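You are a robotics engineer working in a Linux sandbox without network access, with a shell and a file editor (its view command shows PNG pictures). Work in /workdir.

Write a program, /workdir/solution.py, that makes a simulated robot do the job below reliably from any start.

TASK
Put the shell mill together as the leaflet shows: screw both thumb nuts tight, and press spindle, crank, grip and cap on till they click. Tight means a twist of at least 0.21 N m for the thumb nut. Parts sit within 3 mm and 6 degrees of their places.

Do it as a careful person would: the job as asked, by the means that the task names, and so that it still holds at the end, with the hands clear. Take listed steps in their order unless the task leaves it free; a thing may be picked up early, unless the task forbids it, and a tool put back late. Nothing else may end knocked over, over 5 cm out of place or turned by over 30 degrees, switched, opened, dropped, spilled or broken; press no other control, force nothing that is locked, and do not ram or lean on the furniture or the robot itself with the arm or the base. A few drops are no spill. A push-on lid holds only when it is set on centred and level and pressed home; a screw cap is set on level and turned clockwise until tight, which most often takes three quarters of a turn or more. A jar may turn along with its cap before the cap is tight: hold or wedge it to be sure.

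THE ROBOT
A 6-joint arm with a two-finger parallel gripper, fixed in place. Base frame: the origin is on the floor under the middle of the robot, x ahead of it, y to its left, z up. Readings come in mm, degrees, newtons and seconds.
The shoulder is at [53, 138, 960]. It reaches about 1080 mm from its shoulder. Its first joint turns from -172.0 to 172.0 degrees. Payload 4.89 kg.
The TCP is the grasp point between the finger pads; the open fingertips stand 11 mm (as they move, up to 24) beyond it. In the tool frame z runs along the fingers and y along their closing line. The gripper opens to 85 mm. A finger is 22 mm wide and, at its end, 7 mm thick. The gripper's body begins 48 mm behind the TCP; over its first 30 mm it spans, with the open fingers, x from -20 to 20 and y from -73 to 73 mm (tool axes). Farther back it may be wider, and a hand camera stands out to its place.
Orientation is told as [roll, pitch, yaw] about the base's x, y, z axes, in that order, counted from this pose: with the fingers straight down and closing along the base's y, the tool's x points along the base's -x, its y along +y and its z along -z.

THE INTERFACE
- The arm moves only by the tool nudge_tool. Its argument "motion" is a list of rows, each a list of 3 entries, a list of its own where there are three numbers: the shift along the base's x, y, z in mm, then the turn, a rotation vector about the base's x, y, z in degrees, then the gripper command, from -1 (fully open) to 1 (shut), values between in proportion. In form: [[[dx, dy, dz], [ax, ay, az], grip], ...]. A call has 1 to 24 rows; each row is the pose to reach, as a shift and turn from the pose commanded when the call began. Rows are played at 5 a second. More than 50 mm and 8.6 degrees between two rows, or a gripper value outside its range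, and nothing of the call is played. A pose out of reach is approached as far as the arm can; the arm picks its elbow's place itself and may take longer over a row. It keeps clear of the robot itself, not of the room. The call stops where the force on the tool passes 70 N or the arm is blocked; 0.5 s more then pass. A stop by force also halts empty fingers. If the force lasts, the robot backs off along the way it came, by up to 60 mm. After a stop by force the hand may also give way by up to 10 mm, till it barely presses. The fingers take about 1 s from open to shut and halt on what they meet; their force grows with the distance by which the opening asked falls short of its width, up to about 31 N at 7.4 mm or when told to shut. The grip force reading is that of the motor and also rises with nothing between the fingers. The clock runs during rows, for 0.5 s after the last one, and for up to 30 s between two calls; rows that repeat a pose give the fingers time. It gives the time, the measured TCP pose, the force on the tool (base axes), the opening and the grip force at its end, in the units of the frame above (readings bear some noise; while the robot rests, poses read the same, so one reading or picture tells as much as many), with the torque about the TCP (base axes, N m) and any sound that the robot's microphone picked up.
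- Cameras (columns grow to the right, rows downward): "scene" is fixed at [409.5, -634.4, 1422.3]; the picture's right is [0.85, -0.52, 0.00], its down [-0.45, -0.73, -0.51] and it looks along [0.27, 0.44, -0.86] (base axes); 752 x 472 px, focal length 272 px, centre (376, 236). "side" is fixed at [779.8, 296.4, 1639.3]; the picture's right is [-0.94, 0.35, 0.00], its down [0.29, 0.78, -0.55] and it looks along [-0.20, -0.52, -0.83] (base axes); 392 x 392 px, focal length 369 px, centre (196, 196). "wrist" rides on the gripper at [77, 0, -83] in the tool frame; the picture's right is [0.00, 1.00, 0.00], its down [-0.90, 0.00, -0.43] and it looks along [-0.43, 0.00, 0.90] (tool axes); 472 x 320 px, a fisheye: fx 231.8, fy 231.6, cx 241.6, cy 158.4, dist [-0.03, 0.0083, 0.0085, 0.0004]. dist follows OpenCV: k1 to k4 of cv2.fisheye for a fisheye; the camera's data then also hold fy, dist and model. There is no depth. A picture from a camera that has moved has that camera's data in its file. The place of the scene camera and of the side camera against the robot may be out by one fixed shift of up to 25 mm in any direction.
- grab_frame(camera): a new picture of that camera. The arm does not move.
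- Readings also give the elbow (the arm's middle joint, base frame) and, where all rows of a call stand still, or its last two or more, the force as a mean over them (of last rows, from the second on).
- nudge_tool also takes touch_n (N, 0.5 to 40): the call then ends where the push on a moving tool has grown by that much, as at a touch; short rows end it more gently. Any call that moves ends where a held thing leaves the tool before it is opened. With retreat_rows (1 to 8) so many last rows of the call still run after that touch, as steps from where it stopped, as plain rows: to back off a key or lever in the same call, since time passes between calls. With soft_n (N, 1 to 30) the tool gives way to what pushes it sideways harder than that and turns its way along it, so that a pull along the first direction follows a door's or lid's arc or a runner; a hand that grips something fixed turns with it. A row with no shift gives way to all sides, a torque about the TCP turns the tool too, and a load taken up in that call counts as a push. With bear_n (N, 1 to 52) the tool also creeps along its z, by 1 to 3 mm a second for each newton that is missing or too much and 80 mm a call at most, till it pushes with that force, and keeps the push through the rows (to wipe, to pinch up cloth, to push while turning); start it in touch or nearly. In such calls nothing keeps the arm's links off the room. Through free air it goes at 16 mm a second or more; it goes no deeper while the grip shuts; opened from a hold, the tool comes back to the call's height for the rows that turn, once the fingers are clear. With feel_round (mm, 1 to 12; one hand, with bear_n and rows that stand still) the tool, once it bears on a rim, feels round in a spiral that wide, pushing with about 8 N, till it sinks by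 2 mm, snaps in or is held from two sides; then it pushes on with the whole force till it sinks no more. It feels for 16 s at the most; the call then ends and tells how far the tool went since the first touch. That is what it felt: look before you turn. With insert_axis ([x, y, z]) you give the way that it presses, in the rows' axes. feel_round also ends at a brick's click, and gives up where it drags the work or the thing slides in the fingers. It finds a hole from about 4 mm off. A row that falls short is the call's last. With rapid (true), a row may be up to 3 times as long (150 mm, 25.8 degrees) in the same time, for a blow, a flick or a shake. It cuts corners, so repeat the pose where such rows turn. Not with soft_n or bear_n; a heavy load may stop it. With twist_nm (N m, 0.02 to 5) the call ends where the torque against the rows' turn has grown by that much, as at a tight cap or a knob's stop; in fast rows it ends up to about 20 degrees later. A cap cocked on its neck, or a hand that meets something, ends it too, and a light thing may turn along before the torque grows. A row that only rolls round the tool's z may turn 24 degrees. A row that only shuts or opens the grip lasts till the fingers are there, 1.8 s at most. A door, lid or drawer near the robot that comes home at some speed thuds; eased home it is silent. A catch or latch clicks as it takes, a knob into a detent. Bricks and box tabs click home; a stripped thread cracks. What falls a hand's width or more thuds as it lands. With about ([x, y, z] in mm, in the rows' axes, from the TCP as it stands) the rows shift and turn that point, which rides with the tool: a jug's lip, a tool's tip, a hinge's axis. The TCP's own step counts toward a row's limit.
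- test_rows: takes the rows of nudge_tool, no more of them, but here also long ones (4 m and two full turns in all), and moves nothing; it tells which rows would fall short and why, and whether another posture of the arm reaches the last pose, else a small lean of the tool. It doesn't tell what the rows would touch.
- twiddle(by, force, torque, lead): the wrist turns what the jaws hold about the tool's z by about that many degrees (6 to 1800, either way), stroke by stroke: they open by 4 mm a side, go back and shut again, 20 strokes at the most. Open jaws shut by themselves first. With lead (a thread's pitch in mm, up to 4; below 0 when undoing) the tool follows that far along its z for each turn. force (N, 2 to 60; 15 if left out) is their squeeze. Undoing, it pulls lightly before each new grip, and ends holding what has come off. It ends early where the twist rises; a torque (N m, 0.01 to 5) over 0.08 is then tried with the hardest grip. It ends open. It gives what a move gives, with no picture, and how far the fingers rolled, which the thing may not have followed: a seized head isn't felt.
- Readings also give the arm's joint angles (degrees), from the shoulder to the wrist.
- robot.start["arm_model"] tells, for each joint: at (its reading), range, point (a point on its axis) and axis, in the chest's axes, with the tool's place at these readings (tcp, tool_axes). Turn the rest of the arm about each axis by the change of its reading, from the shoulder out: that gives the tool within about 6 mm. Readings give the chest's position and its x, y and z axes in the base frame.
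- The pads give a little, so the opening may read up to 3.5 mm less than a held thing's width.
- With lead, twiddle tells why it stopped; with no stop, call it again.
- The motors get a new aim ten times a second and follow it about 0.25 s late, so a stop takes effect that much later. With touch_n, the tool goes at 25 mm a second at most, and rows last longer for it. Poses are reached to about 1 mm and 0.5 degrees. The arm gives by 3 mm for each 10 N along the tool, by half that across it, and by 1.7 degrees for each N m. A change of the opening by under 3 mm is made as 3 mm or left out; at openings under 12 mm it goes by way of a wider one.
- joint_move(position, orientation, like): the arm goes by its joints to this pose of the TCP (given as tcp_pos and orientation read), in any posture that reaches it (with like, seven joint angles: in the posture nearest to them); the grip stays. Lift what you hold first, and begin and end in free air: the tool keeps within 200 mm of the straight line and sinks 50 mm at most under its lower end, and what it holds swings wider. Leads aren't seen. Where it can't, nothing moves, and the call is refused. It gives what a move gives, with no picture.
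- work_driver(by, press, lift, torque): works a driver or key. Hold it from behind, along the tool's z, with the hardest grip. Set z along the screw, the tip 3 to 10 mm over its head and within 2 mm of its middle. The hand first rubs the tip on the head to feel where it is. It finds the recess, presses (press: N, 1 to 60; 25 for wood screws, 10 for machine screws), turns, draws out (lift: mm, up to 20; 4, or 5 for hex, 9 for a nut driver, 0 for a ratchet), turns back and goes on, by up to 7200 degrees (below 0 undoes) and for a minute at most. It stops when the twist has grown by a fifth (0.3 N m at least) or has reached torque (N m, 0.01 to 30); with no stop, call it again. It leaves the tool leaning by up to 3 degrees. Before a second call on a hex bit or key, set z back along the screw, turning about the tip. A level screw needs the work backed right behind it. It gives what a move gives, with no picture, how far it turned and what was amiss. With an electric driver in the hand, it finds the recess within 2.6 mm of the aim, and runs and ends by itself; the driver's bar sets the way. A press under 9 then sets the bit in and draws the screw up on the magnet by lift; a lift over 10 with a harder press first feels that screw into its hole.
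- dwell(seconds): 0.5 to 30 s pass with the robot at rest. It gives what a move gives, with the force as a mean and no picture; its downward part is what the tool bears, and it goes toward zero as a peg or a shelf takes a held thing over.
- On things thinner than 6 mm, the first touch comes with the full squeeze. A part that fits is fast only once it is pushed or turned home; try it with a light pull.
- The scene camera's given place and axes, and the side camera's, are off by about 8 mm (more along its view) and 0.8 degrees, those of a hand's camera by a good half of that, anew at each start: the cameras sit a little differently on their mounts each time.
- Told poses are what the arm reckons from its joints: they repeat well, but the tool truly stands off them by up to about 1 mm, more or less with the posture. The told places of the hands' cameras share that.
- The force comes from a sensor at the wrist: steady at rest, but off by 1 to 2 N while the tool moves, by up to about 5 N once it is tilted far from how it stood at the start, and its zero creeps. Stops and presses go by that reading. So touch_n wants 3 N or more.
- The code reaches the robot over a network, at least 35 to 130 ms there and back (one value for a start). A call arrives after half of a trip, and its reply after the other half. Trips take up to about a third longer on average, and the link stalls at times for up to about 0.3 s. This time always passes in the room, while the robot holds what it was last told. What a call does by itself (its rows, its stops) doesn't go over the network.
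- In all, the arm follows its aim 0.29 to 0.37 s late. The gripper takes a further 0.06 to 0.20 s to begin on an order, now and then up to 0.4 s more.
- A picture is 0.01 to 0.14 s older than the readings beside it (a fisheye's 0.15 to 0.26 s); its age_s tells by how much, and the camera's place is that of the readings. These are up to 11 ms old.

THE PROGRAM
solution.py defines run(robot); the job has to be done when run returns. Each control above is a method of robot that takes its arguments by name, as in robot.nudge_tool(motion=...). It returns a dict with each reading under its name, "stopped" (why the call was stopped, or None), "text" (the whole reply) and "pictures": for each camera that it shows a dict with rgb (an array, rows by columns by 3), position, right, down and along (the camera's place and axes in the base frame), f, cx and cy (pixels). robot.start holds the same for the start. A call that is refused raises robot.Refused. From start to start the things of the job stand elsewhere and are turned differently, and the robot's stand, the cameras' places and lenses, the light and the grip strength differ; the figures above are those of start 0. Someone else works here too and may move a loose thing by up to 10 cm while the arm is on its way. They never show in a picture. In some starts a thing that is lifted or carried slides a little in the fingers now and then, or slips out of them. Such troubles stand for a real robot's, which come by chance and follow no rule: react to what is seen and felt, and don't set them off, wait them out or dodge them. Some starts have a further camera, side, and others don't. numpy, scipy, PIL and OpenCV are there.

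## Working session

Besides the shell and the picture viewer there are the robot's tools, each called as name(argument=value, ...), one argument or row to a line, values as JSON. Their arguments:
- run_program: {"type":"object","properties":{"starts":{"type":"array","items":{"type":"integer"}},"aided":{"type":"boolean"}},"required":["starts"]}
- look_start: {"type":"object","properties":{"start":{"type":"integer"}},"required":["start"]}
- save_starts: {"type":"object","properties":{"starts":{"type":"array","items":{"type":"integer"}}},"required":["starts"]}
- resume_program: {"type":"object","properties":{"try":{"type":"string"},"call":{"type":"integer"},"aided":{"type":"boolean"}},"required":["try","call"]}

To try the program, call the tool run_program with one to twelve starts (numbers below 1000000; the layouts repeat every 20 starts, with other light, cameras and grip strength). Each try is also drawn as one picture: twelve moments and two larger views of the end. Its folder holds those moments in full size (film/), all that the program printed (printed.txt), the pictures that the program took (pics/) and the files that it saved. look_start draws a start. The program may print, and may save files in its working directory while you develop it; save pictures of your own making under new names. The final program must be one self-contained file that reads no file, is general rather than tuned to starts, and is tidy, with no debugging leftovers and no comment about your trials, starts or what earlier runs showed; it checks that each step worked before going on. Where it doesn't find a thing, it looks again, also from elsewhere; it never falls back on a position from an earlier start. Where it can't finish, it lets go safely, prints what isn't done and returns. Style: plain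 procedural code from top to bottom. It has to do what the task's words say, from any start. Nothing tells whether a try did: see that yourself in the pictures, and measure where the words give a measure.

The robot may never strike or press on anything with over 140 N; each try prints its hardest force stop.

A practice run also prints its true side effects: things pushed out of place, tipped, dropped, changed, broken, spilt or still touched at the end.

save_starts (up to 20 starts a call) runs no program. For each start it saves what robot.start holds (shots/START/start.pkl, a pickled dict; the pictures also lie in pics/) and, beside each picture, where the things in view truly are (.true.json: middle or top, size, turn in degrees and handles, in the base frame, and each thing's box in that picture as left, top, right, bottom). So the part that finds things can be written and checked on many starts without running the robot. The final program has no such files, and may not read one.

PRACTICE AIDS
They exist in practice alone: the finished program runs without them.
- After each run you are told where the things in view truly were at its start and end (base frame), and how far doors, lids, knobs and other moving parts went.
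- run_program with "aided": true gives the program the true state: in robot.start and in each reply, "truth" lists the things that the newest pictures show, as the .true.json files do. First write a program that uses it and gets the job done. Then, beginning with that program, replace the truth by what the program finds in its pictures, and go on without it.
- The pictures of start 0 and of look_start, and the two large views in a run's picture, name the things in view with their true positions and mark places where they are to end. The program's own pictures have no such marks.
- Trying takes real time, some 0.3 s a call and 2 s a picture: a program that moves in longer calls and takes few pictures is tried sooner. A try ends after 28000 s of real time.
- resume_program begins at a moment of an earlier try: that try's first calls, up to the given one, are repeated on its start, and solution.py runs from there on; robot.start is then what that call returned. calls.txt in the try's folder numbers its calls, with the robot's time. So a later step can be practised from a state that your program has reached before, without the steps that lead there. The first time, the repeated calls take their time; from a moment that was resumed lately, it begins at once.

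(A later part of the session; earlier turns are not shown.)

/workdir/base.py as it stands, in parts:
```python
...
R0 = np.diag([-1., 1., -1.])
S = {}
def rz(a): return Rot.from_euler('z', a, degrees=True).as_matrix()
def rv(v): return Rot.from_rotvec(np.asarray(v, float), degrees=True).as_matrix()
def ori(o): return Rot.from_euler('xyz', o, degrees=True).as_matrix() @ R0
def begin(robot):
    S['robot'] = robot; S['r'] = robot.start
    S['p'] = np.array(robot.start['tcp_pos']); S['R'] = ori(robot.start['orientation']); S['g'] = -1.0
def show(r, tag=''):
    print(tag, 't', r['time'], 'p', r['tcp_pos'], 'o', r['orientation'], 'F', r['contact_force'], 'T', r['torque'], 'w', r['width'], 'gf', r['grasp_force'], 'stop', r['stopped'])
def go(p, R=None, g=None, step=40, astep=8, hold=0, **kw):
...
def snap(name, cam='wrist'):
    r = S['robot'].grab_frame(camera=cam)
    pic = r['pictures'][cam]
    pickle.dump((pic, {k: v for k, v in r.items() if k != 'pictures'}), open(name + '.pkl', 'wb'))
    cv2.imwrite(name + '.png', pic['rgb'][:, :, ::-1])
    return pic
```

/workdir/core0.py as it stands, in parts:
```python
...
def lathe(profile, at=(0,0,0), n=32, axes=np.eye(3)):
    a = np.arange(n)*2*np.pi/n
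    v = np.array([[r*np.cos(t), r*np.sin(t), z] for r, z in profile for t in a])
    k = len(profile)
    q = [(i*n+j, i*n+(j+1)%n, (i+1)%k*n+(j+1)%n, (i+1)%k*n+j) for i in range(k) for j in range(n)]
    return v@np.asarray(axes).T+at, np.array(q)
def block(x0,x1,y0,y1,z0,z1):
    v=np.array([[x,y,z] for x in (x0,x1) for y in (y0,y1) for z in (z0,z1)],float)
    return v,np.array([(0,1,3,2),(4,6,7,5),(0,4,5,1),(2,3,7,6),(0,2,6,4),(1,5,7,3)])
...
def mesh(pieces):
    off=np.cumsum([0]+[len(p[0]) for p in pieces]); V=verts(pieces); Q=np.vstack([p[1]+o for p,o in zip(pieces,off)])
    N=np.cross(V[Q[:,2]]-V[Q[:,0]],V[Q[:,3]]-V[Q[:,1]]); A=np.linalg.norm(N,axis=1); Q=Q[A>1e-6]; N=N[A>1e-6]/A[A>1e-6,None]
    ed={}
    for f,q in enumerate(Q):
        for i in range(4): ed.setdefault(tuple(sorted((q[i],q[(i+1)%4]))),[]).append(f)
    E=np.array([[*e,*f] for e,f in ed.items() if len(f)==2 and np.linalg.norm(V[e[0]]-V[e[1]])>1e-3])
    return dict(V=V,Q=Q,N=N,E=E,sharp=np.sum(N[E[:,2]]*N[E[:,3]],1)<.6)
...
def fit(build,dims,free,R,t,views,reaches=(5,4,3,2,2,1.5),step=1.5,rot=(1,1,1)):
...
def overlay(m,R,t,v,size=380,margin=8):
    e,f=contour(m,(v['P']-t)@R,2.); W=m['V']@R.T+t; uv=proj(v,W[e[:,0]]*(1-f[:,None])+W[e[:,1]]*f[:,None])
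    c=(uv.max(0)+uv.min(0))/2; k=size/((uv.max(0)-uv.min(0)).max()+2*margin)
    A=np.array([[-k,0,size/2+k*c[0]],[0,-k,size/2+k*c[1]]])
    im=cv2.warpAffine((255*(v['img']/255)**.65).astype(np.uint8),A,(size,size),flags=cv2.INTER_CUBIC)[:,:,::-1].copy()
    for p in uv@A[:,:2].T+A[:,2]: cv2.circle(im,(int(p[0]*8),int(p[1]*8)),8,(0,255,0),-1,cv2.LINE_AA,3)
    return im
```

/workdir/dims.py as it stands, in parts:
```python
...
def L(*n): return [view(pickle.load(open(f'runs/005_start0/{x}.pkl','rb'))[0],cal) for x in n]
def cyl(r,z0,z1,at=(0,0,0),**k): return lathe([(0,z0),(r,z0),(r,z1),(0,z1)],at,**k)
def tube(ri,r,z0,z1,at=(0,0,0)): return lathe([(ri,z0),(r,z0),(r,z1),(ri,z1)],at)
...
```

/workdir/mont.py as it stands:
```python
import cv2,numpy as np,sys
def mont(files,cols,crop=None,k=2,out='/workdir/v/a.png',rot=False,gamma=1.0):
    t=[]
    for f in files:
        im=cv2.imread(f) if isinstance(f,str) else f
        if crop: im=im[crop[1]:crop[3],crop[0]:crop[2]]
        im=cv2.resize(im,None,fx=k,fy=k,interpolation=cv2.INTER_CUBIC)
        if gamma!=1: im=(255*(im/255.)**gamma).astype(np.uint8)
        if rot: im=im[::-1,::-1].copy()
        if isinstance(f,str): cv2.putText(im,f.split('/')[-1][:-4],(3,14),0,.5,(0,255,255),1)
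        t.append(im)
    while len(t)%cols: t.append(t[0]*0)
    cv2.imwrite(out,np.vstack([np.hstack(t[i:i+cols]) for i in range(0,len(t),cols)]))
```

View /workdir/v/a.png

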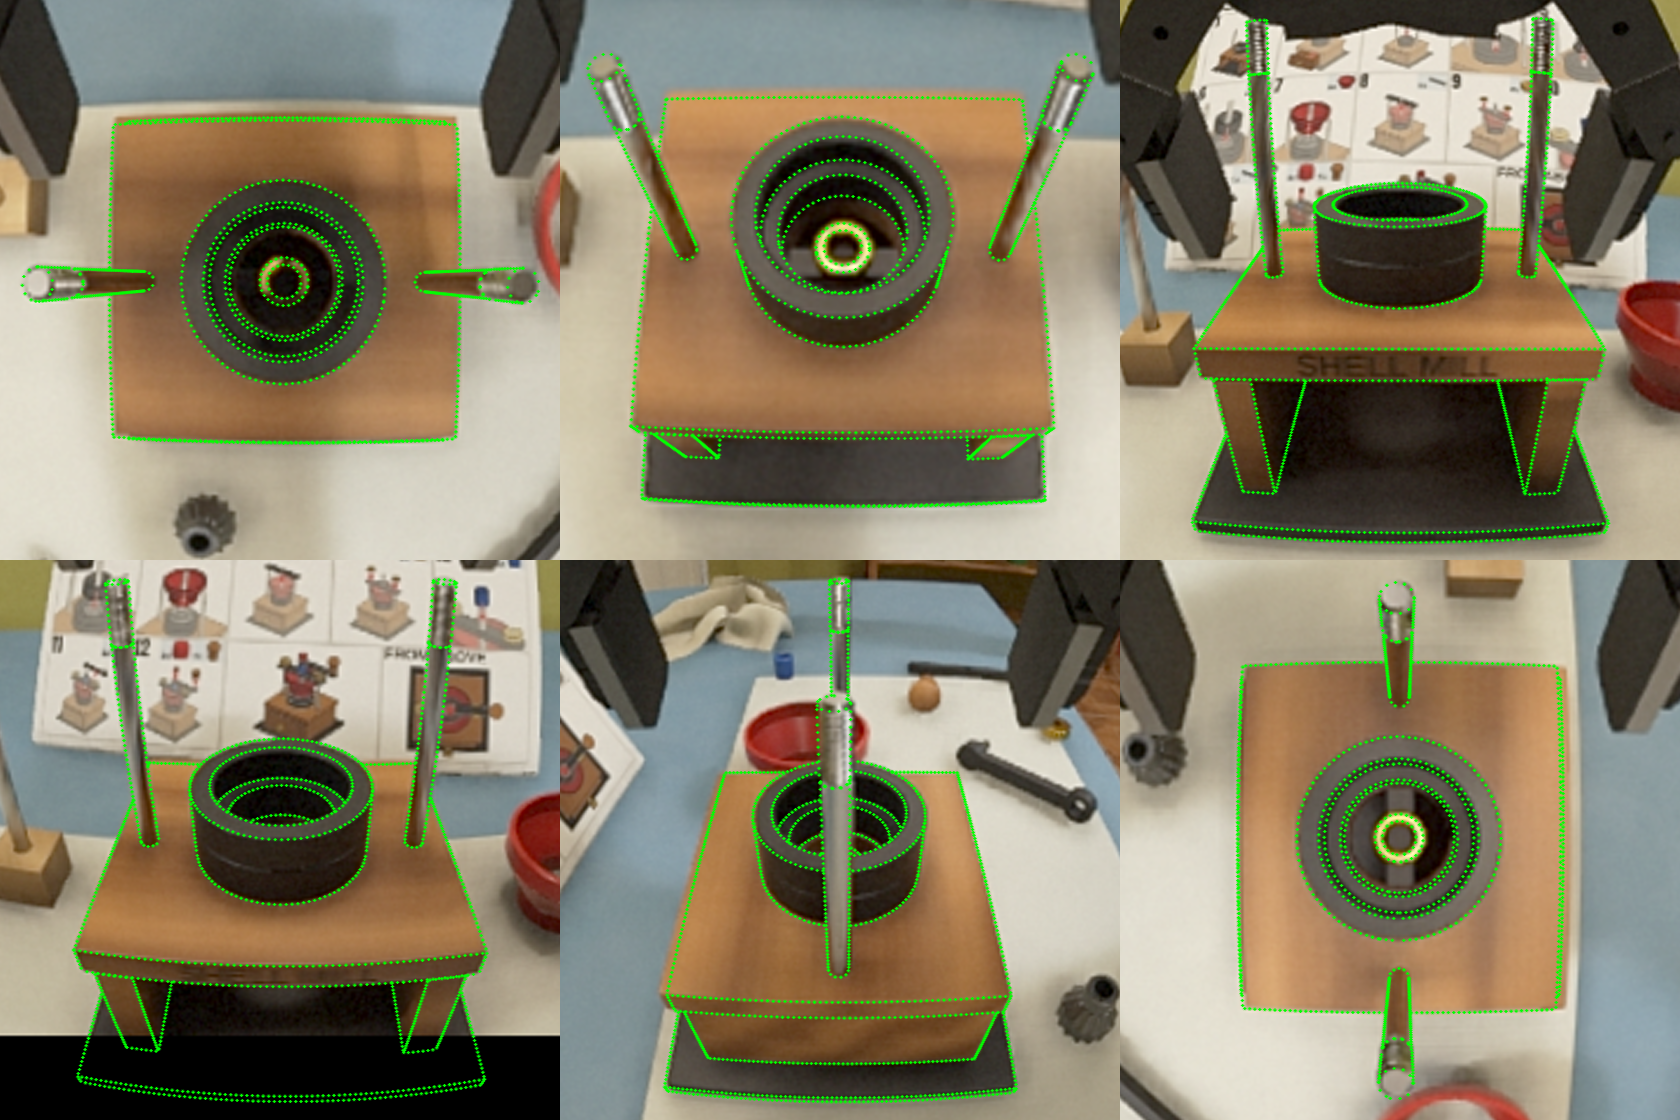

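```bash
cd /workdir; cat > dims2.py <<'E'
from dims import *
import sys
Y=rv([90,0,0])
def mill2(d):
    p=mill(dict(b=78,h0=10,a=66,a2=62,h1=d['h1'],h2=74,w=d['w'],wi=d['wi'],w2=d['w2'],w3=60,r=33,ri=d['ri'],ri2=20,h3=104,h4=90,bi=6,bo=9,h5=d['h5'],pr=4,pr2=4,h6=157,h7=178,px=52))
    p[1]=block(-66,66,-d['f'],d['bk'],d['h1'],74); p[0]=block(-78,78,-78,78,0,d['h0']); return p
M=dict(
 mill=(mill2,dict(h1=62,w=61,wi=48,w2=60,ri=25.7,h5=77,f=60,bk=63,h0=10),rz(-135),[551.3,-254.4,750],['box0','box1','box2','box3','box4','box5'],(0,0,1)),
 drawer=(lambda d:[block(-d['a'],d['a'],d['y0'],d['y1'],0,d['H']),block(-d['b'],-d['b']+d['t'],d['y1'],64,0,d['h']),block(d['b']-d['t'],d['b'],d['y1'],64,0,d['h']),block(-d['b'],d['b'],64-d['t'],64,0,d['h']),block(-d['b'],d['b'],d['y1'],64,0,4),
     lathe([(0,-d['y0']),(d['k0'],-d['y0']),(d['k0'],d['k1']),(d['k2'],d['k1']),(d['k2'],d['k3']),(0,d['k3'])],(0,0,d['kz']),16,Y)],dict(a=54,y0=-46,y1=-38,H=50,b=46,t=4,h=46,k0=4,k1=54,k2=8,k3=64,kz=25),rz(-24),[698,65,750],['drawer0','drawer1'],(0,0,1)),
 hopper=(lambda d:[lathe([(d['ri'],0),(d['r0'],0),(d['r0'],d['z1']),(d['r1'],d['z1']),(d['r1b'],d['z1b']),(d['r2'],d['z2']),(d['r2'],d['h']),(d['r3'],d['h']),(d['r3'],d['z3']),(d['ri'],d['z4'])])],dict(ri=22,r0=25,z1=8,r1=31,r1b=31.5,z1b=14,r2=43,z2=36,h=46,r3=40,z3=36,z4=10),np.eye(3),[460,-382,750],['hopper0','hopper1','box2','box3','box5','box1'],(0,0,0)),
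 cone=(lambda d:[lathe([(d['ri'],0),(d['r0'],0),(d['r0'],d['z1']),(d['r1'],d['z2']),(d['r1'],d['h']),(d['ri'],d['h'])])],dict(ri=5.5,r0=15.5,z1=6,r1=9,z2=19,h=28),np.eye(3),[493,-138,750],['cone0','cone1','box2','box4'],(0,0,0)),
 spring=(lambda d:[tube(d['ri'],d['r'],0,d['h'])],dict(ri=6.5,r=8.2,h=12),np.eye(3),[531,-45,750],['spring0','spring1'],(0,0,0)),
 spacer=(lambda d:[tube(d['ri'],d['r'],0,d['h'])],dict(ri=5.5,r=10,h=23),np.eye(3),[355,-536,750],['spacer0','spacer1'],(0,0,0)),
 nut=(lambda d:[tube(d['ri'],d['r'],d['z0'],d['h'])],dict(ri=4,r=13.7,z0=4,h=14),np.eye(3),[432,-459,750],['nut0','nut1','hopper1'],(0,0,0)),
 cap=(lambda d:[lathe([(0,0),(d['r'],0),(d['r'],d['z']),(d['r2'],d['h']),(0,d['h'])])],dict(r=10,z=13,r2=9,h=17),np.eye(3),[818,-12,740],['cap0','cap1','drawer1'],(0,0,0)),
 bar=(lambda d:[block(-d['a'],d['a'],-d['b'],d['b'],-d['c'],d['c']),tube(d['r0'],d['r0']+.01,-d['c']-.01,d['c']+.01),tube(d['r1'],d['r1']+.01,-d['c']-.01,d['c']+.01,(d['x'],0,0)),tube(d['r1'],d['r1']+.01,-d['c']-.01,d['c']+.01,(-d['x'],0,0))],dict(a=66,b=11,c=5,r0=5.7,r1=4.8,x=52),rz(-62)@rv([14,5,0]),[210,-409,752],['bar0','bar1'],(1,1,1)),
 arm=(lambda d:[tube(d['ri'],d['r'],0,d['h']),block(9,d['x']-7,-d['b'],d['b'],d['z0'],d['z1']),cyl(d['r2'],0,d['h2'],(d['x'],0,0)),cyl(d['rp'],d['h2'],d['h3'],(d['x'],0,0),n=16)],dict(ri=5.3,r=12,h=12,x=92,b=7,z0=0,z1=9,r2=11,h2=12,rp=3.5,h3=30),rz(-87)@rv([90,0,0]),np.array([345,-265,761.5])-rz(-87)@rv([90,0,0])@[45.5,0,15],['arm0','arm1','box4','box5'],(1,1,1)),
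 grip=(lambda d:[lathe([(0,0),(d['r0'],0),(d['r1'],d['z1']),(d['r2'],d['z2']),(d['r3'],d['z3']),(d['r4'],d['z4']),(0,d['h'])])],dict(r0=10,r1=11,z1=20,r2=15,z2=27,r3=15,z3=33,r4=9,z4=39,h=40),rz(32)@rv([0,81,0]),np.array([309,-402,764])-rz(32)@rv([0,81,0])@[0,0,20],['grip0','grip1'],(1,1,0)),
 spindle=(lambda d:[lathe([(0,28),(5,28),(5,d['z']),(5.01,d['z']),(5.01,d['z2']),(d['r'],d['h']),(0,d['h'])]),block(-d['a'],d['a'],-d['a'],d['a'],0,d['c'])],dict(z=120,z2=140,r=4,h=142,a=17,c=28),rz(-135),[679,-184,750],['sp0','sp1','sp2'],(0,0,0)),
)
ims=[]
for n in sys.argv[1:]:
    b,d,R,t,vs,rot=M[n]; vs=L(*vs)
    d,R,t,e=fit(b,d,list(d),R,np.array(t,float),vs,reaches=(8,6,5,4,3,2,2,1.5),step=1.5,rot=rot)
    print(n,{k:round(float(x),1) for k,x in d.items()},t.round(1),Rot.from_matrix(R).as_euler('xyz',degrees=True).round(1),round(e,2))
    if n!='mill': ims+=[overlay(mesh(b(d)),R,t,v,300) for v in vs[:(3 if n in('hopper','spindle') else 2)]]
mont(ims,6,k=1)
E
time python3 dims2.py mill drawer hopper cone spring spacer nut cap bar arm grip spindle
```

```text
mill {'h1': 62.6, 'w': 61.5, 'wi': 48.1, 'w2': 60.2, 'ri': 25.6, 'h5': 76.6, 'f': 60.2, 'bk': 63.7, 'h0': 3.6} [ 551.2 -254.4  750.3] [   0.     0.  -135.1] 0.28
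drawer {'a': 53.1, 'y0': -43.3, 'y1': -35.8, 'H': 49.6, 'b': 44.7, 't': 3.6, 'h': 43.7, 'k0': 0.0, 'k1': 54.5, 'k2': 8.6, 'k3': 62.8, 'kz': 27.4} [697.9  65.1 750.4] [  0.    0.  -24.5] 0.17
hopper {'ri': 25.0, 'r0': 28.0, 'z1': -0.7, 'r1': 28.2, 'r1b': 28.1, 'z1b': 10.0, 'r2': 42.8, 'z2': 33.0, 'h': 44.2, 'r3': 42.9, 'z3': 33.1, 'z4': 12.3} [ 459.2 -381.6  751.1] [0. 0. 0.] 0.22
cone {'ri': 5.3, 'r0': 15.8, 'z1': 7.2, 'r1': 8.4, 'z2': 19.6, 'h': 27.0} [ 492.7 -137.1  751.8] [0. 0. 0.] 0.29
spring {'ri': 6.7, 'r': 7.7, 'h': 11.3} [530.6 -44.2 750.5] [0. 0. 0.] 0.41
spacer {'ri': 5.4, 'r': 10.0, 'h': 21.9} [ 354.7 -535.7  750.7] [0. 0. 0.] 0.16
nut {'ri': 4.3, 'r': 13.6, 'z0': 4.3, 'h': 13.8} [ 431.7 -458.8  750.1] [0. 0. 0.] 0.35
cap {'r': 9.7, 'z': 11.1, 'r2': 9.0, 'h': 14.6} [818.2 -11.9 740.8] [0. 0. 0.] 0.21
bar {'a': 65.7, 'b': 10.9, 'c': 4.7, 'r0': 5.8, 'r1': 4.9, 'x': 52.0} [ 209.6 -407.6  753.1] [ 13.4   4.2 -61.8] 0.14
arm {'ri': 11.7, 'r': 11.7, 'h': 11.5, 'x': 91.4, 'b': 6.7, 'z0': 0.1, 'z1': 8.6, 'r2': 10.9, 'h2': 11.7, 'rp': 3.0, 'h3': 29.7} [ 356.2 -217.5  762.9] [ 90.6   0.5 -86.5] 0.31
grip {'r0': 10.8, 'r1': 10.9, 'z1': 19.2, 'r2': 14.7, 'z2': 24.9, 'r3': 14.6, 'z3': 34.1, 'r4': 13.1, 'z4': 36.2, 'h': 41.6} [ 291.1 -410.3  761. ] [ 2.9 78.7 31.6] 0.14
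spindle {'z': 119.6, 'z2': 140.2, 'r': 3.2, 'h': 142.5, 'a': 17.8, 'c': 28.1} [ 678.5 -183.5  750.3] [   0.    0. -135.] 0.27
real	0m11.154s
user	0m20.013s
sys	0m0.140s
```

View /workdir/v/a.png

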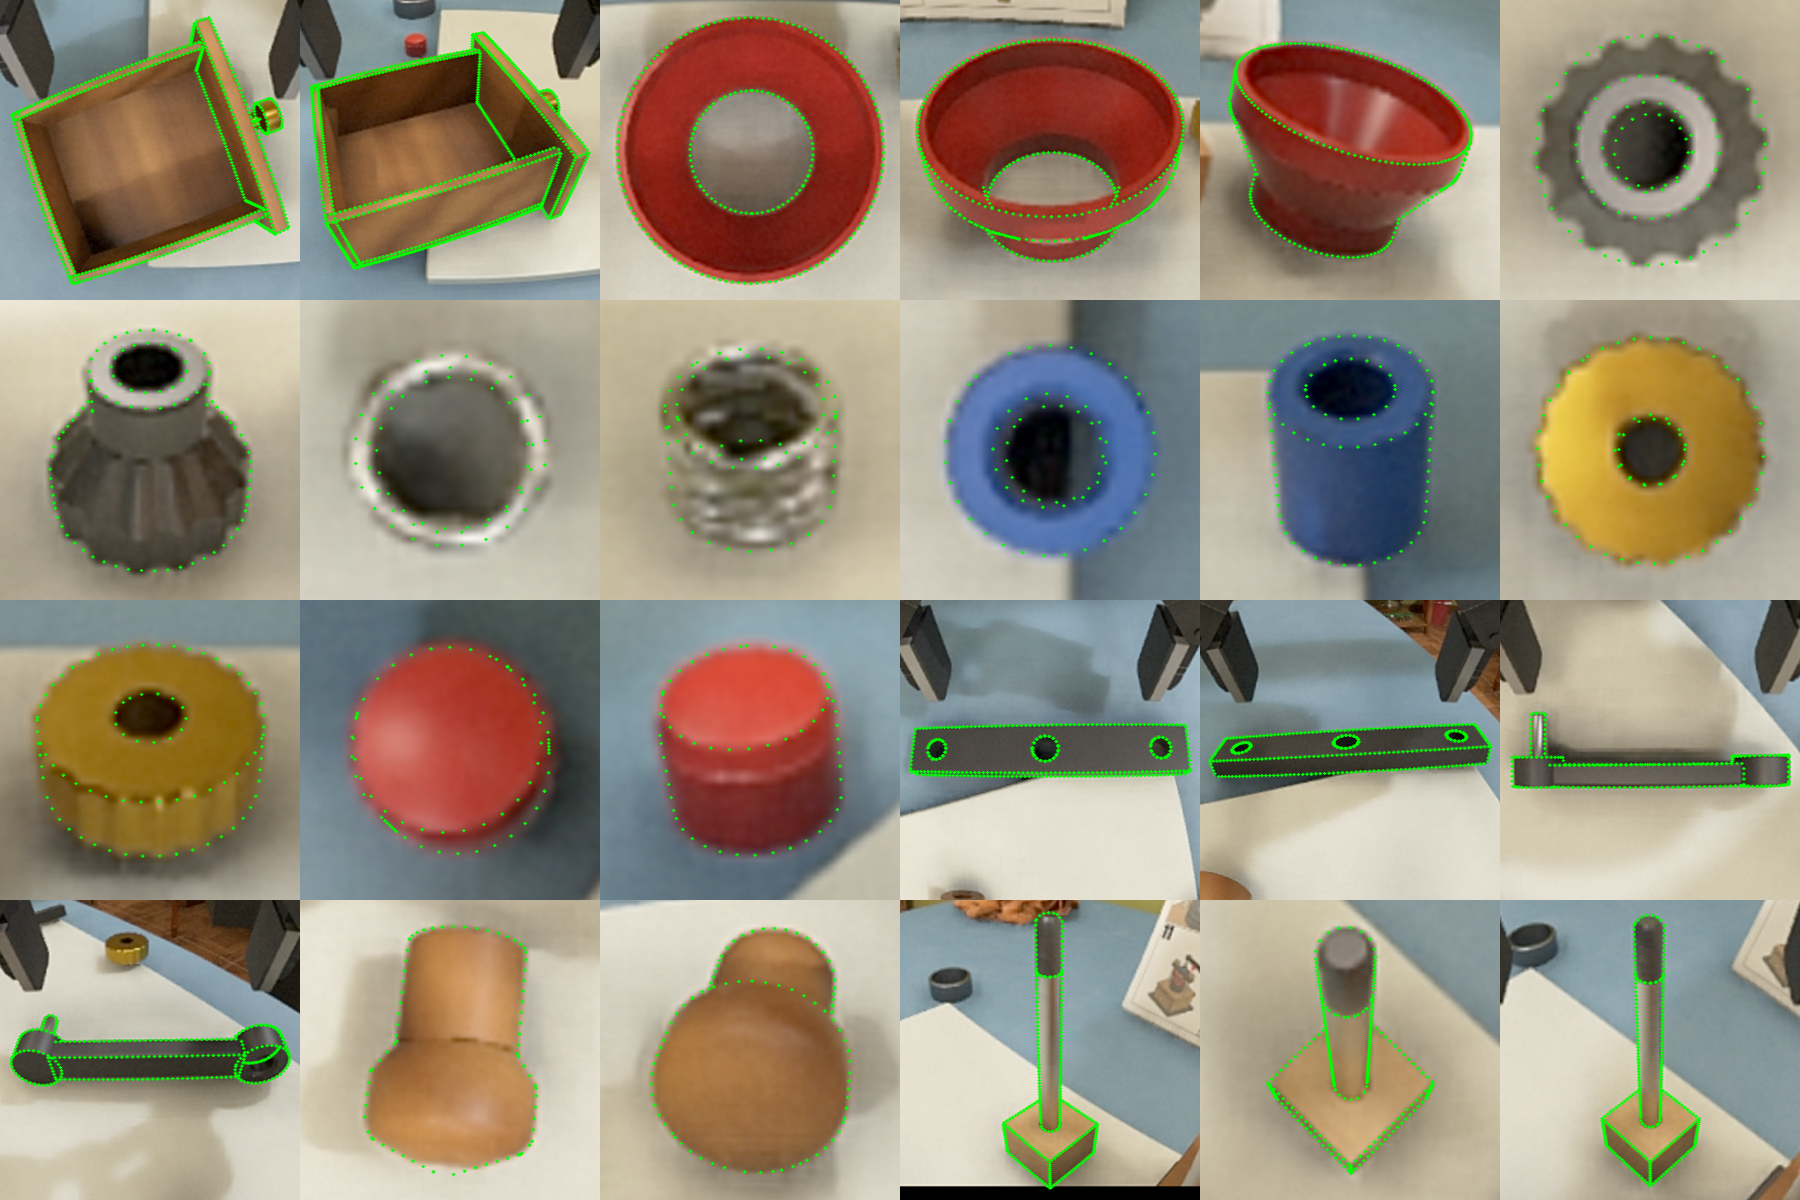

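```bash
cd /workdir
cat > body.py <<'E'
import os
def run(robot):
    begin(robot)
    print(os.getcwd(), os.path.exists('/workdir/cal0.npy'), os.cpu_count())
    def rep(tag):
        r = S['r']; pic = robot.grab_frame(camera='wrist')['pictures']['wrist']
        R = ori(r['orientation']); C = np.stack([pic['right'], pic['down'], pic['along']], 1)
        print(tag, 'err', (np.array(r['tcp_pos']) - S['p']).round(2), Rot.from_matrix(R @ S['R'].T).as_rotvec(degrees=True).round(2), 'cam', (R.T @ (pic['position'] - r['tcp_pos'])).round(2), (R.T @ C)[:, 2].round(4), r['joint angles'], r['width'])
    p = np.array([400., -270, 900])
    go([400, -270, 1050], rz(-45) @ R0); rep('a')
    S['r'] = robot.dwell(seconds=1); rep('a2')
    go(p, hold=3); rep('b')
    S['r'] = robot.dwell(seconds=1); rep('b2')
    for d in ([.3, 0, 0], [.3, 0, 0], [0, .5, 0], [-.6, 0, 0], [0, 0, -.3]):
        go(S['p'] + d, hold=1); rep('small')
    go(p, rz(45) @ R0, hold=3); rep('c'); snap('side0', 'side'); snap('scene0', 'scene')
    go(p, rz(-45) @ rv([0, 35, 0]) @ R0, hold=3); rep('d'); snap('scene1', 'scene')
    for w in (85, 60, 48, 28, 12, 0):
        go([400, -270, 785], rz(-45) @ R0, g=1 - 2*w/85, hold=5); snap('w%d' % w)
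        r = go([400, -270, 755], step=3, touch_n=4); show(r, 'touch %d' % w)
        if w == 0: print(r['text'])
        r = robot.dwell(seconds=.5); show(r, '  rest')
        go(S['p'] + [0, 0, 10], hold=2); print('  up', (np.array(S['r']['tcp_pos']) - S['p']).round(2))
    r = robot.nudge_tool(motion=[[[0, 0, 0], [0, 0, 0], 1]]*10, bear_n=15); print(r['text'][:600])
    r = robot.nudge_tool(motion=[[[0, 0, 20], [0, 0, 0], 1]]*3); show(r)
    print(robot.test_rows(motion=[[[900, 0, 0], [0, 0, 0], 1]]))
E
cat base.py body.py > solution.py
```

```text
(no output)
```

run_program(
  starts=[12],
)

```text
start 12: the program ran to its end; ended at 64 s after 58 calls; force stops 0; side effects: none; picture: runs/006_start12/film.png
truly, at the start (base frame, mm): mill drawer middle [646.0, -21.0, 775.0], turned -37.0 degrees; coil spring middle [749.0, -168.0, 756.0], turned 151.0 degrees; cone burr middle [819.0, -113.0, 754.0], turned 76.0 degrees; ring burr middle [681.0, -139.0, 761.0], turned 4.0 degrees; red hopper middle [453.0, -502.0, 773.0], turned -153.0 degrees; bridge bar middle [329.0, -651.0, 755.0], turned 176.0 degrees; blue spacer middle [390.0, -581.0, 762.0], turned -127.0 degrees; mill spindle middle [643.0, -290.0, 821.0], turned -135.0 degrees; thumb nut middle [251.0, -374.0, 757.0], turned 150.0 degrees; thumb nut middle [248.0, -540.0, 757.0], turned -102.0 degrees; crank arm middle [307.0, -379.0, 765.0], turned -135.0 degrees; crank grip middle [333.0, -530.0, 764.0], turned -67.0 degrees; spindle cap middle [802.0, -246.0, 749.0], turned 163.0 degrees; straining cloth middle [261.0, -828.0, 760.0], its own corners [[277.0, -764.0, 741.0], [195.0, -824.0, 741.0], [221.0, -900.0, 741.0], [370.0, -802.0, 741.0]], 29% lying open;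 mill box middle [516.0, -361.0, 839.0], turned -135.0 degrees; white board middle [481.0, -325.0, 759.0], turned -135.0 degrees
truly, at the end (base frame, mm): mill drawer middle [646.0, -21.0, 775.0], turned -37.0 degrees; coil spring middle [749.0, -168.0, 756.0], turned 151.0 degrees; cone burr middle [819.0, -113.0, 754.0], turned 76.0 degrees; ring burr middle [681.0, -139.0, 761.0], turned 4.0 degrees; red hopper middle [453.0, -502.0, 773.0], turned -153.0 degrees; bridge bar middle [329.0, -651.0, 755.0], turned 176.0 degrees; blue spacer middle [390.0, -581.0, 762.0], turned -127.0 degrees; mill spindle middle [643.0, -290.0, 821.0], turned -135.0 degrees; thumb nut middle [251.0, -374.0, 757.0], turned 150.0 degrees; thumb nut middle [248.0, -540.0, 757.0], turned -102.0 degrees; crank arm middle [307.0, -379.0, 765.0], turned -135.0 degrees; crank grip middle [333.0, -530.0, 764.0], turned -67.0 degrees; spindle cap middle [802.0, -246.0, 749.0], turned 163.0 degrees; white board middle [481.0, -325.0, 759.0], turned -135.0 degrees; mill box middle [516.0, -361.0, 839.0], turned -135.0 degrees; shell mill leaflet middle [770.0, -523.0, 873.0], turned -127.0 degrees
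 tool got
  rest t 46.5 p [399.5, -269.2, 773.9] o [0.0, 0.2, -45.1] F [0.1, -0.1, 0.4] T [0.04, 0.03, 0.01] w 28.5 gf 0.1 stop None
  up [ 0.1 -0.2  0.2]
touch 12 t 51.5 p [400.0, -270.1, 774.5] o [0.0, 0.2, -45.1] F [-0.5, 0.4, 1.8] T [0.0, -0.02, 0.0] w 12.4 gf 0.1 stop stopped in row 6: the force on the tool changed by as much as was asked; the commanded pose now lies on the row's line, as far along as the tool got
  rest t 52.6 p [400.0, -270.1, 774.6] o [0.0, 0.2, -45.1] F [0.0, 0.1, 0.7] T [0.01, 0.02, -0.01] w 12.4 gf 0.0 stop None
  up [ 0.  -0.2 -0.2]
touch 0 t 57.5 p [400.1, -270.5, 774.2] o [-0.1, -0.3, -45.1] F [-0.5, -0.1, 0.7] T [0.04, -0.01, 0.01] w 0.0 gf 23.9 stop stopped in row 6: the force on the tool changed by as much as was asked; the commanded pose now lies on the row's line, as far along as the tool got
time: 57.5
tcp_pos: [400.1, -270.5, 774.2]
orientation: [-0.1, -0.3, -45.1]
contact_force: [-0.5, -0.1, 0.7]
torque: [0.04, -0.01, 0.01]
width: 0.0
grasp_force: 23.9
joint angles: [-56.4, 18.1, 0.0, 134.5, 152.9, 90.1, -11.4]
elbow: [139.0, -106.1, 1363.9]
joints allow a turn about the tool's z of: [180.0, -160.0]
chest position: [0.0, 0.0, 960.1]
chest axes: [[1.0, 0.0, 0.0], [0.0, 1.0, 0.0], [0.0, 0.0, 1.0]]
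stopped in row 6: the force on the tool changed by as much as was asked; the commanded pose now lies on the row's line, as far along as the tool got
  rest t 58.6 p [400.2, -270.5, 774.2] o [-0.1, -0.3, -45.1] F [0.0, -0.1, 0.6] T [0.05, 0.04, 0.01] w 0.0 gf 25.1 stop None
  up [0.1 0.1 0. ]
time: 62.5
tcp_pos: [400.3, -270.7, 774.2]
orientation: [-0.1, -0.2, -45.1]
contact_force: [-1.5, 2.1, 15.0]
mean force: [-1.13, 1.62, 11.99]
torque: [0.18, 0.09, 0.01]
width: 0.0
grasp_force: 24.0
joint angles: [-56.4, 18.2, 0.0, 134.4, 152.8, 90.1, -11.3]
elbow: [139.1, -107.3, 1364.0]
joints allow a turn about the tool's z of: [180.0, -160.0]
chest position: [-0.2, 0.2, 960.1]
chest axes: [[1.0, 0.0, 0.0002], [0.0, 1.0, -0.0002], [-0.0002, 0.0002, 1.0]]
 t 63.7 p [400.0, -270.3, 789.0] o [-0.1, -0.3, -45.1] F [-0.1, 0.0, -0.9] T [0.02, -0.02, -0.02] w 0.0 gf 24.9 stop None
{'stopped': None, 'text': 'would fall short: row 1 (row 1: joint 3 at its end (1 is at the shoulder); short by 355.0 mm and 0.0 degrees; no clear posture reaches the last pose from here)', 'would fall short': 'row 1 (row 1: joint 3 at its end (1 is at the shoulder); short by 355.0 mm and 0.0 degrees; no clear posture reaches the last pose from here)', 'pictures': {}}
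```

```bash
cd /workdir; head -26 runs/006_start12/printed.txt | cut -c1-190; python3 -c "
from mont import *
d='runs/006_start12/'
mont([d+f'w{i}.png' for i in (85,48,28,0)],4,(60,120,420,320),1.3,gamma=.5)
a=cv2.imread(d+'scene0.png');b=cv2.imread(d+'scene1.png');c=cv2.imread(d+'side0.png')
cv2.imwrite('v/b.png',np.hstack([a,b,cv2.resize(c,(472,472))]))
"
```

```text
/workdir/runs/006_start12 True 2
a err [ 0.4  0.3 -0.6] [-0.21 -0.07 -0.2 ] cam [ 75.79  -0.41 -83.96] [-0.4298  0.002   0.9029] [-56.3, -9.4, 0.0, 112.4, 103.2, 90.1, -11.1] 85.2
a2 err [ 0.1 -0.3 -0.3] [-0.   -0.14 -0.1 ] cam [ 75.8   -0.13 -83.43] [-4.311e-01  7.000e-04  9.023e-01] [-56.5, -9.4, 0.0, 112.3, 103.1, 89.9, -11.5] 85.2
b err [-0.3  0.2  0.1] [-0.07 -0.21 -0.1 ] cam [ 7.629e+01  8.000e-02 -8.357e+01] [-4.294e-01  5.000e-04  9.031e-01] [-56.5, 0.6, 0.0, 127.7, 128.4, 89.9, -11.4] 85.2
b2 err [-0.3  0.2  0.1] [-0.   -0.14 -0.1 ] cam [ 7.643e+01  8.000e-02 -8.343e+01] [-4.307e-01  6.000e-04  9.025e-01] [-56.5, 0.6, 0.0, 127.7, 128.4, 89.9, -11.4] 85.2
small err [-0.1 -0.6  0.3] [-0.   -0.14 -0.1 ] cam [ 76.08  -0.13 -83.33] [-4.309e-01  6.000e-04  9.024e-01] [-56.5, 0.7, 0.0, 127.6, 128.4, 89.9, -11.5] 85.2
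small err [0.6 0.1 0.2] [-0.   -0.14 -0.1 ] cam [ 76.08  -0.27 -83.23] [-4.307e-01  7.000e-04  9.025e-01] [-56.4, 0.7, 0.0, 127.6, 128.4, 89.9, -11.3] 85.2
small err [ 0.5 -0.4  0.2] [-0.   -0.14 -0.1 ] cam [ 76.01  -0.2  -83.23] [-4.307e-01  7.000e-04  9.025e-01] [-56.4, 0.7, 0.0, 127.6, 128.4, 89.9, -11.3] 85.2
small err [0.6 0.2 0.1] [-0.   -0.14 -0.1 ] cam [ 7.608e+01  1.000e-02 -8.353e+01] [-4.310e-01  5.000e-04  9.024e-01] [-56.4, 0.6, 0.0, 127.7, 128.4, 89.9, -11.3] 85.2
small err [0.6 0.2 0.4] [-0.   -0.14 -0.1 ] cam [ 7.608e+01  1.000e-02 -8.353e+01] [-4.309e-01  6.000e-04  9.024e-01] [-56.4, 0.6, 0.0, 127.7, 128.4, 89.9, -11.3] 85.2
c err [ 0.3 -0.1  0.5] [-0.07 -0.21 -0.1 ] cam [ 77.    -0.92 -83.33] [-4.313e-01 -2.000e-04  9.022e-01] [-56.5, 0.6, 0.0, 127.7, 128.5, 89.8, -101.5] 85.2
d err [ 0.6 -0.2 -0.4] [-0.08 -0.2   0.14] cam [ 76.23   0.2  -83.9 ] [-4.295e-01 -1.000e-04  9.031e-01] [-53.5, 19.3, 0.0, 102.4, 87.2, 94.9, -7.2] 85.2
touch 85 t 26.8 p [400.2, -270.1, 761.2] o [0.0, 0.1, -44.9] F [0.0, 1.0, 1.0] T [-0.08, 0.02, 0.0] w 85.2 gf 0.6 stop stopped in row 10: the force on the tool changed by as much as was aske
  rest t 27.9 p [400.2, -270.2, 761.2] o [0.0, 0.1, -44.9] F [-0.3, 0.5, 0.0] T [-0.06, -0.02, 0.0] w 85.2 gf 0.2 stop None
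  up [-0.1  0.  -0.1]
touch 60 t 33.2 p [399.9, -269.7, 768.9] o [0.0, 0.1, -44.9] F [-0.7, 0.9, 3.2] T [0.03, 0.04, -0.03] w 60.5 gf 0.2 stop stopped in row 7: the force on the tool changed by as much as was ask
  rest t 34.3 p [399.9, -269.7, 768.9] o [0.0, 0.1, -44.9] F [0.2, -0.1, 0.1] T [0.06, 0.07, 0.0] w 60.5 gf 0.0 stop None
  up [ 0.1 -0.2 -0.3]
touch 48 t 39.4 p [400.4, -270.5, 771.6] o [-0.1, -0.3, -45.1] F [0.2, 0.4, 1.6] T [-0.04, 0.06, 0.02] w 48.4 gf 0.1 stop stopped in row 7: the force on the tool changed by as much as was as
  rest t 40.5 p [400.4, -270.5, 771.6] o [-0.1, -0.3, -45.1] F [0.5, -0.4, 0.7] T [0.04, 0.07, 0.0] w 48.4 gf 0.0 stop None
  up [0.  0.1 0. ]
touch 28 t 45.4 p [399.5, -269.2, 773.9] o [0.0, 0.2, -45.1] F [-0.4, 0.1, 1.4] T [0.02, -0.03, 0.0] w 28.5 gf 0.1 stop stopped in row 6: the force on the tool changed by as much as was aske
  rest t 46.5 p [399.5, -269.2, 773.9] o [0.0, 0.2, -45.1] F [0.1, -0.1, 0.4] T [0.04, 0.03, 0.01] w 28.5 gf 0.1 stop None
  up [ 0.1 -0.2  0.2]
touch 12 t 51.5 p [400.0, -270.1, 774.5] o [0.0, 0.2, -45.1] F [-0.5, 0.4, 1.8] T [0.0, -0.02, 0.0] w 12.4 gf 0.1 stop stopped in row 6: the force on the tool changed by as much as was asked
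  rest t 52.6 p [400.0, -270.1, 774.6] o [0.0, 0.2, -45.1] F [0.0, 0.1, 0.7] T [0.01, 0.02, -0.01] w 12.4 gf 0.0 stop None
```

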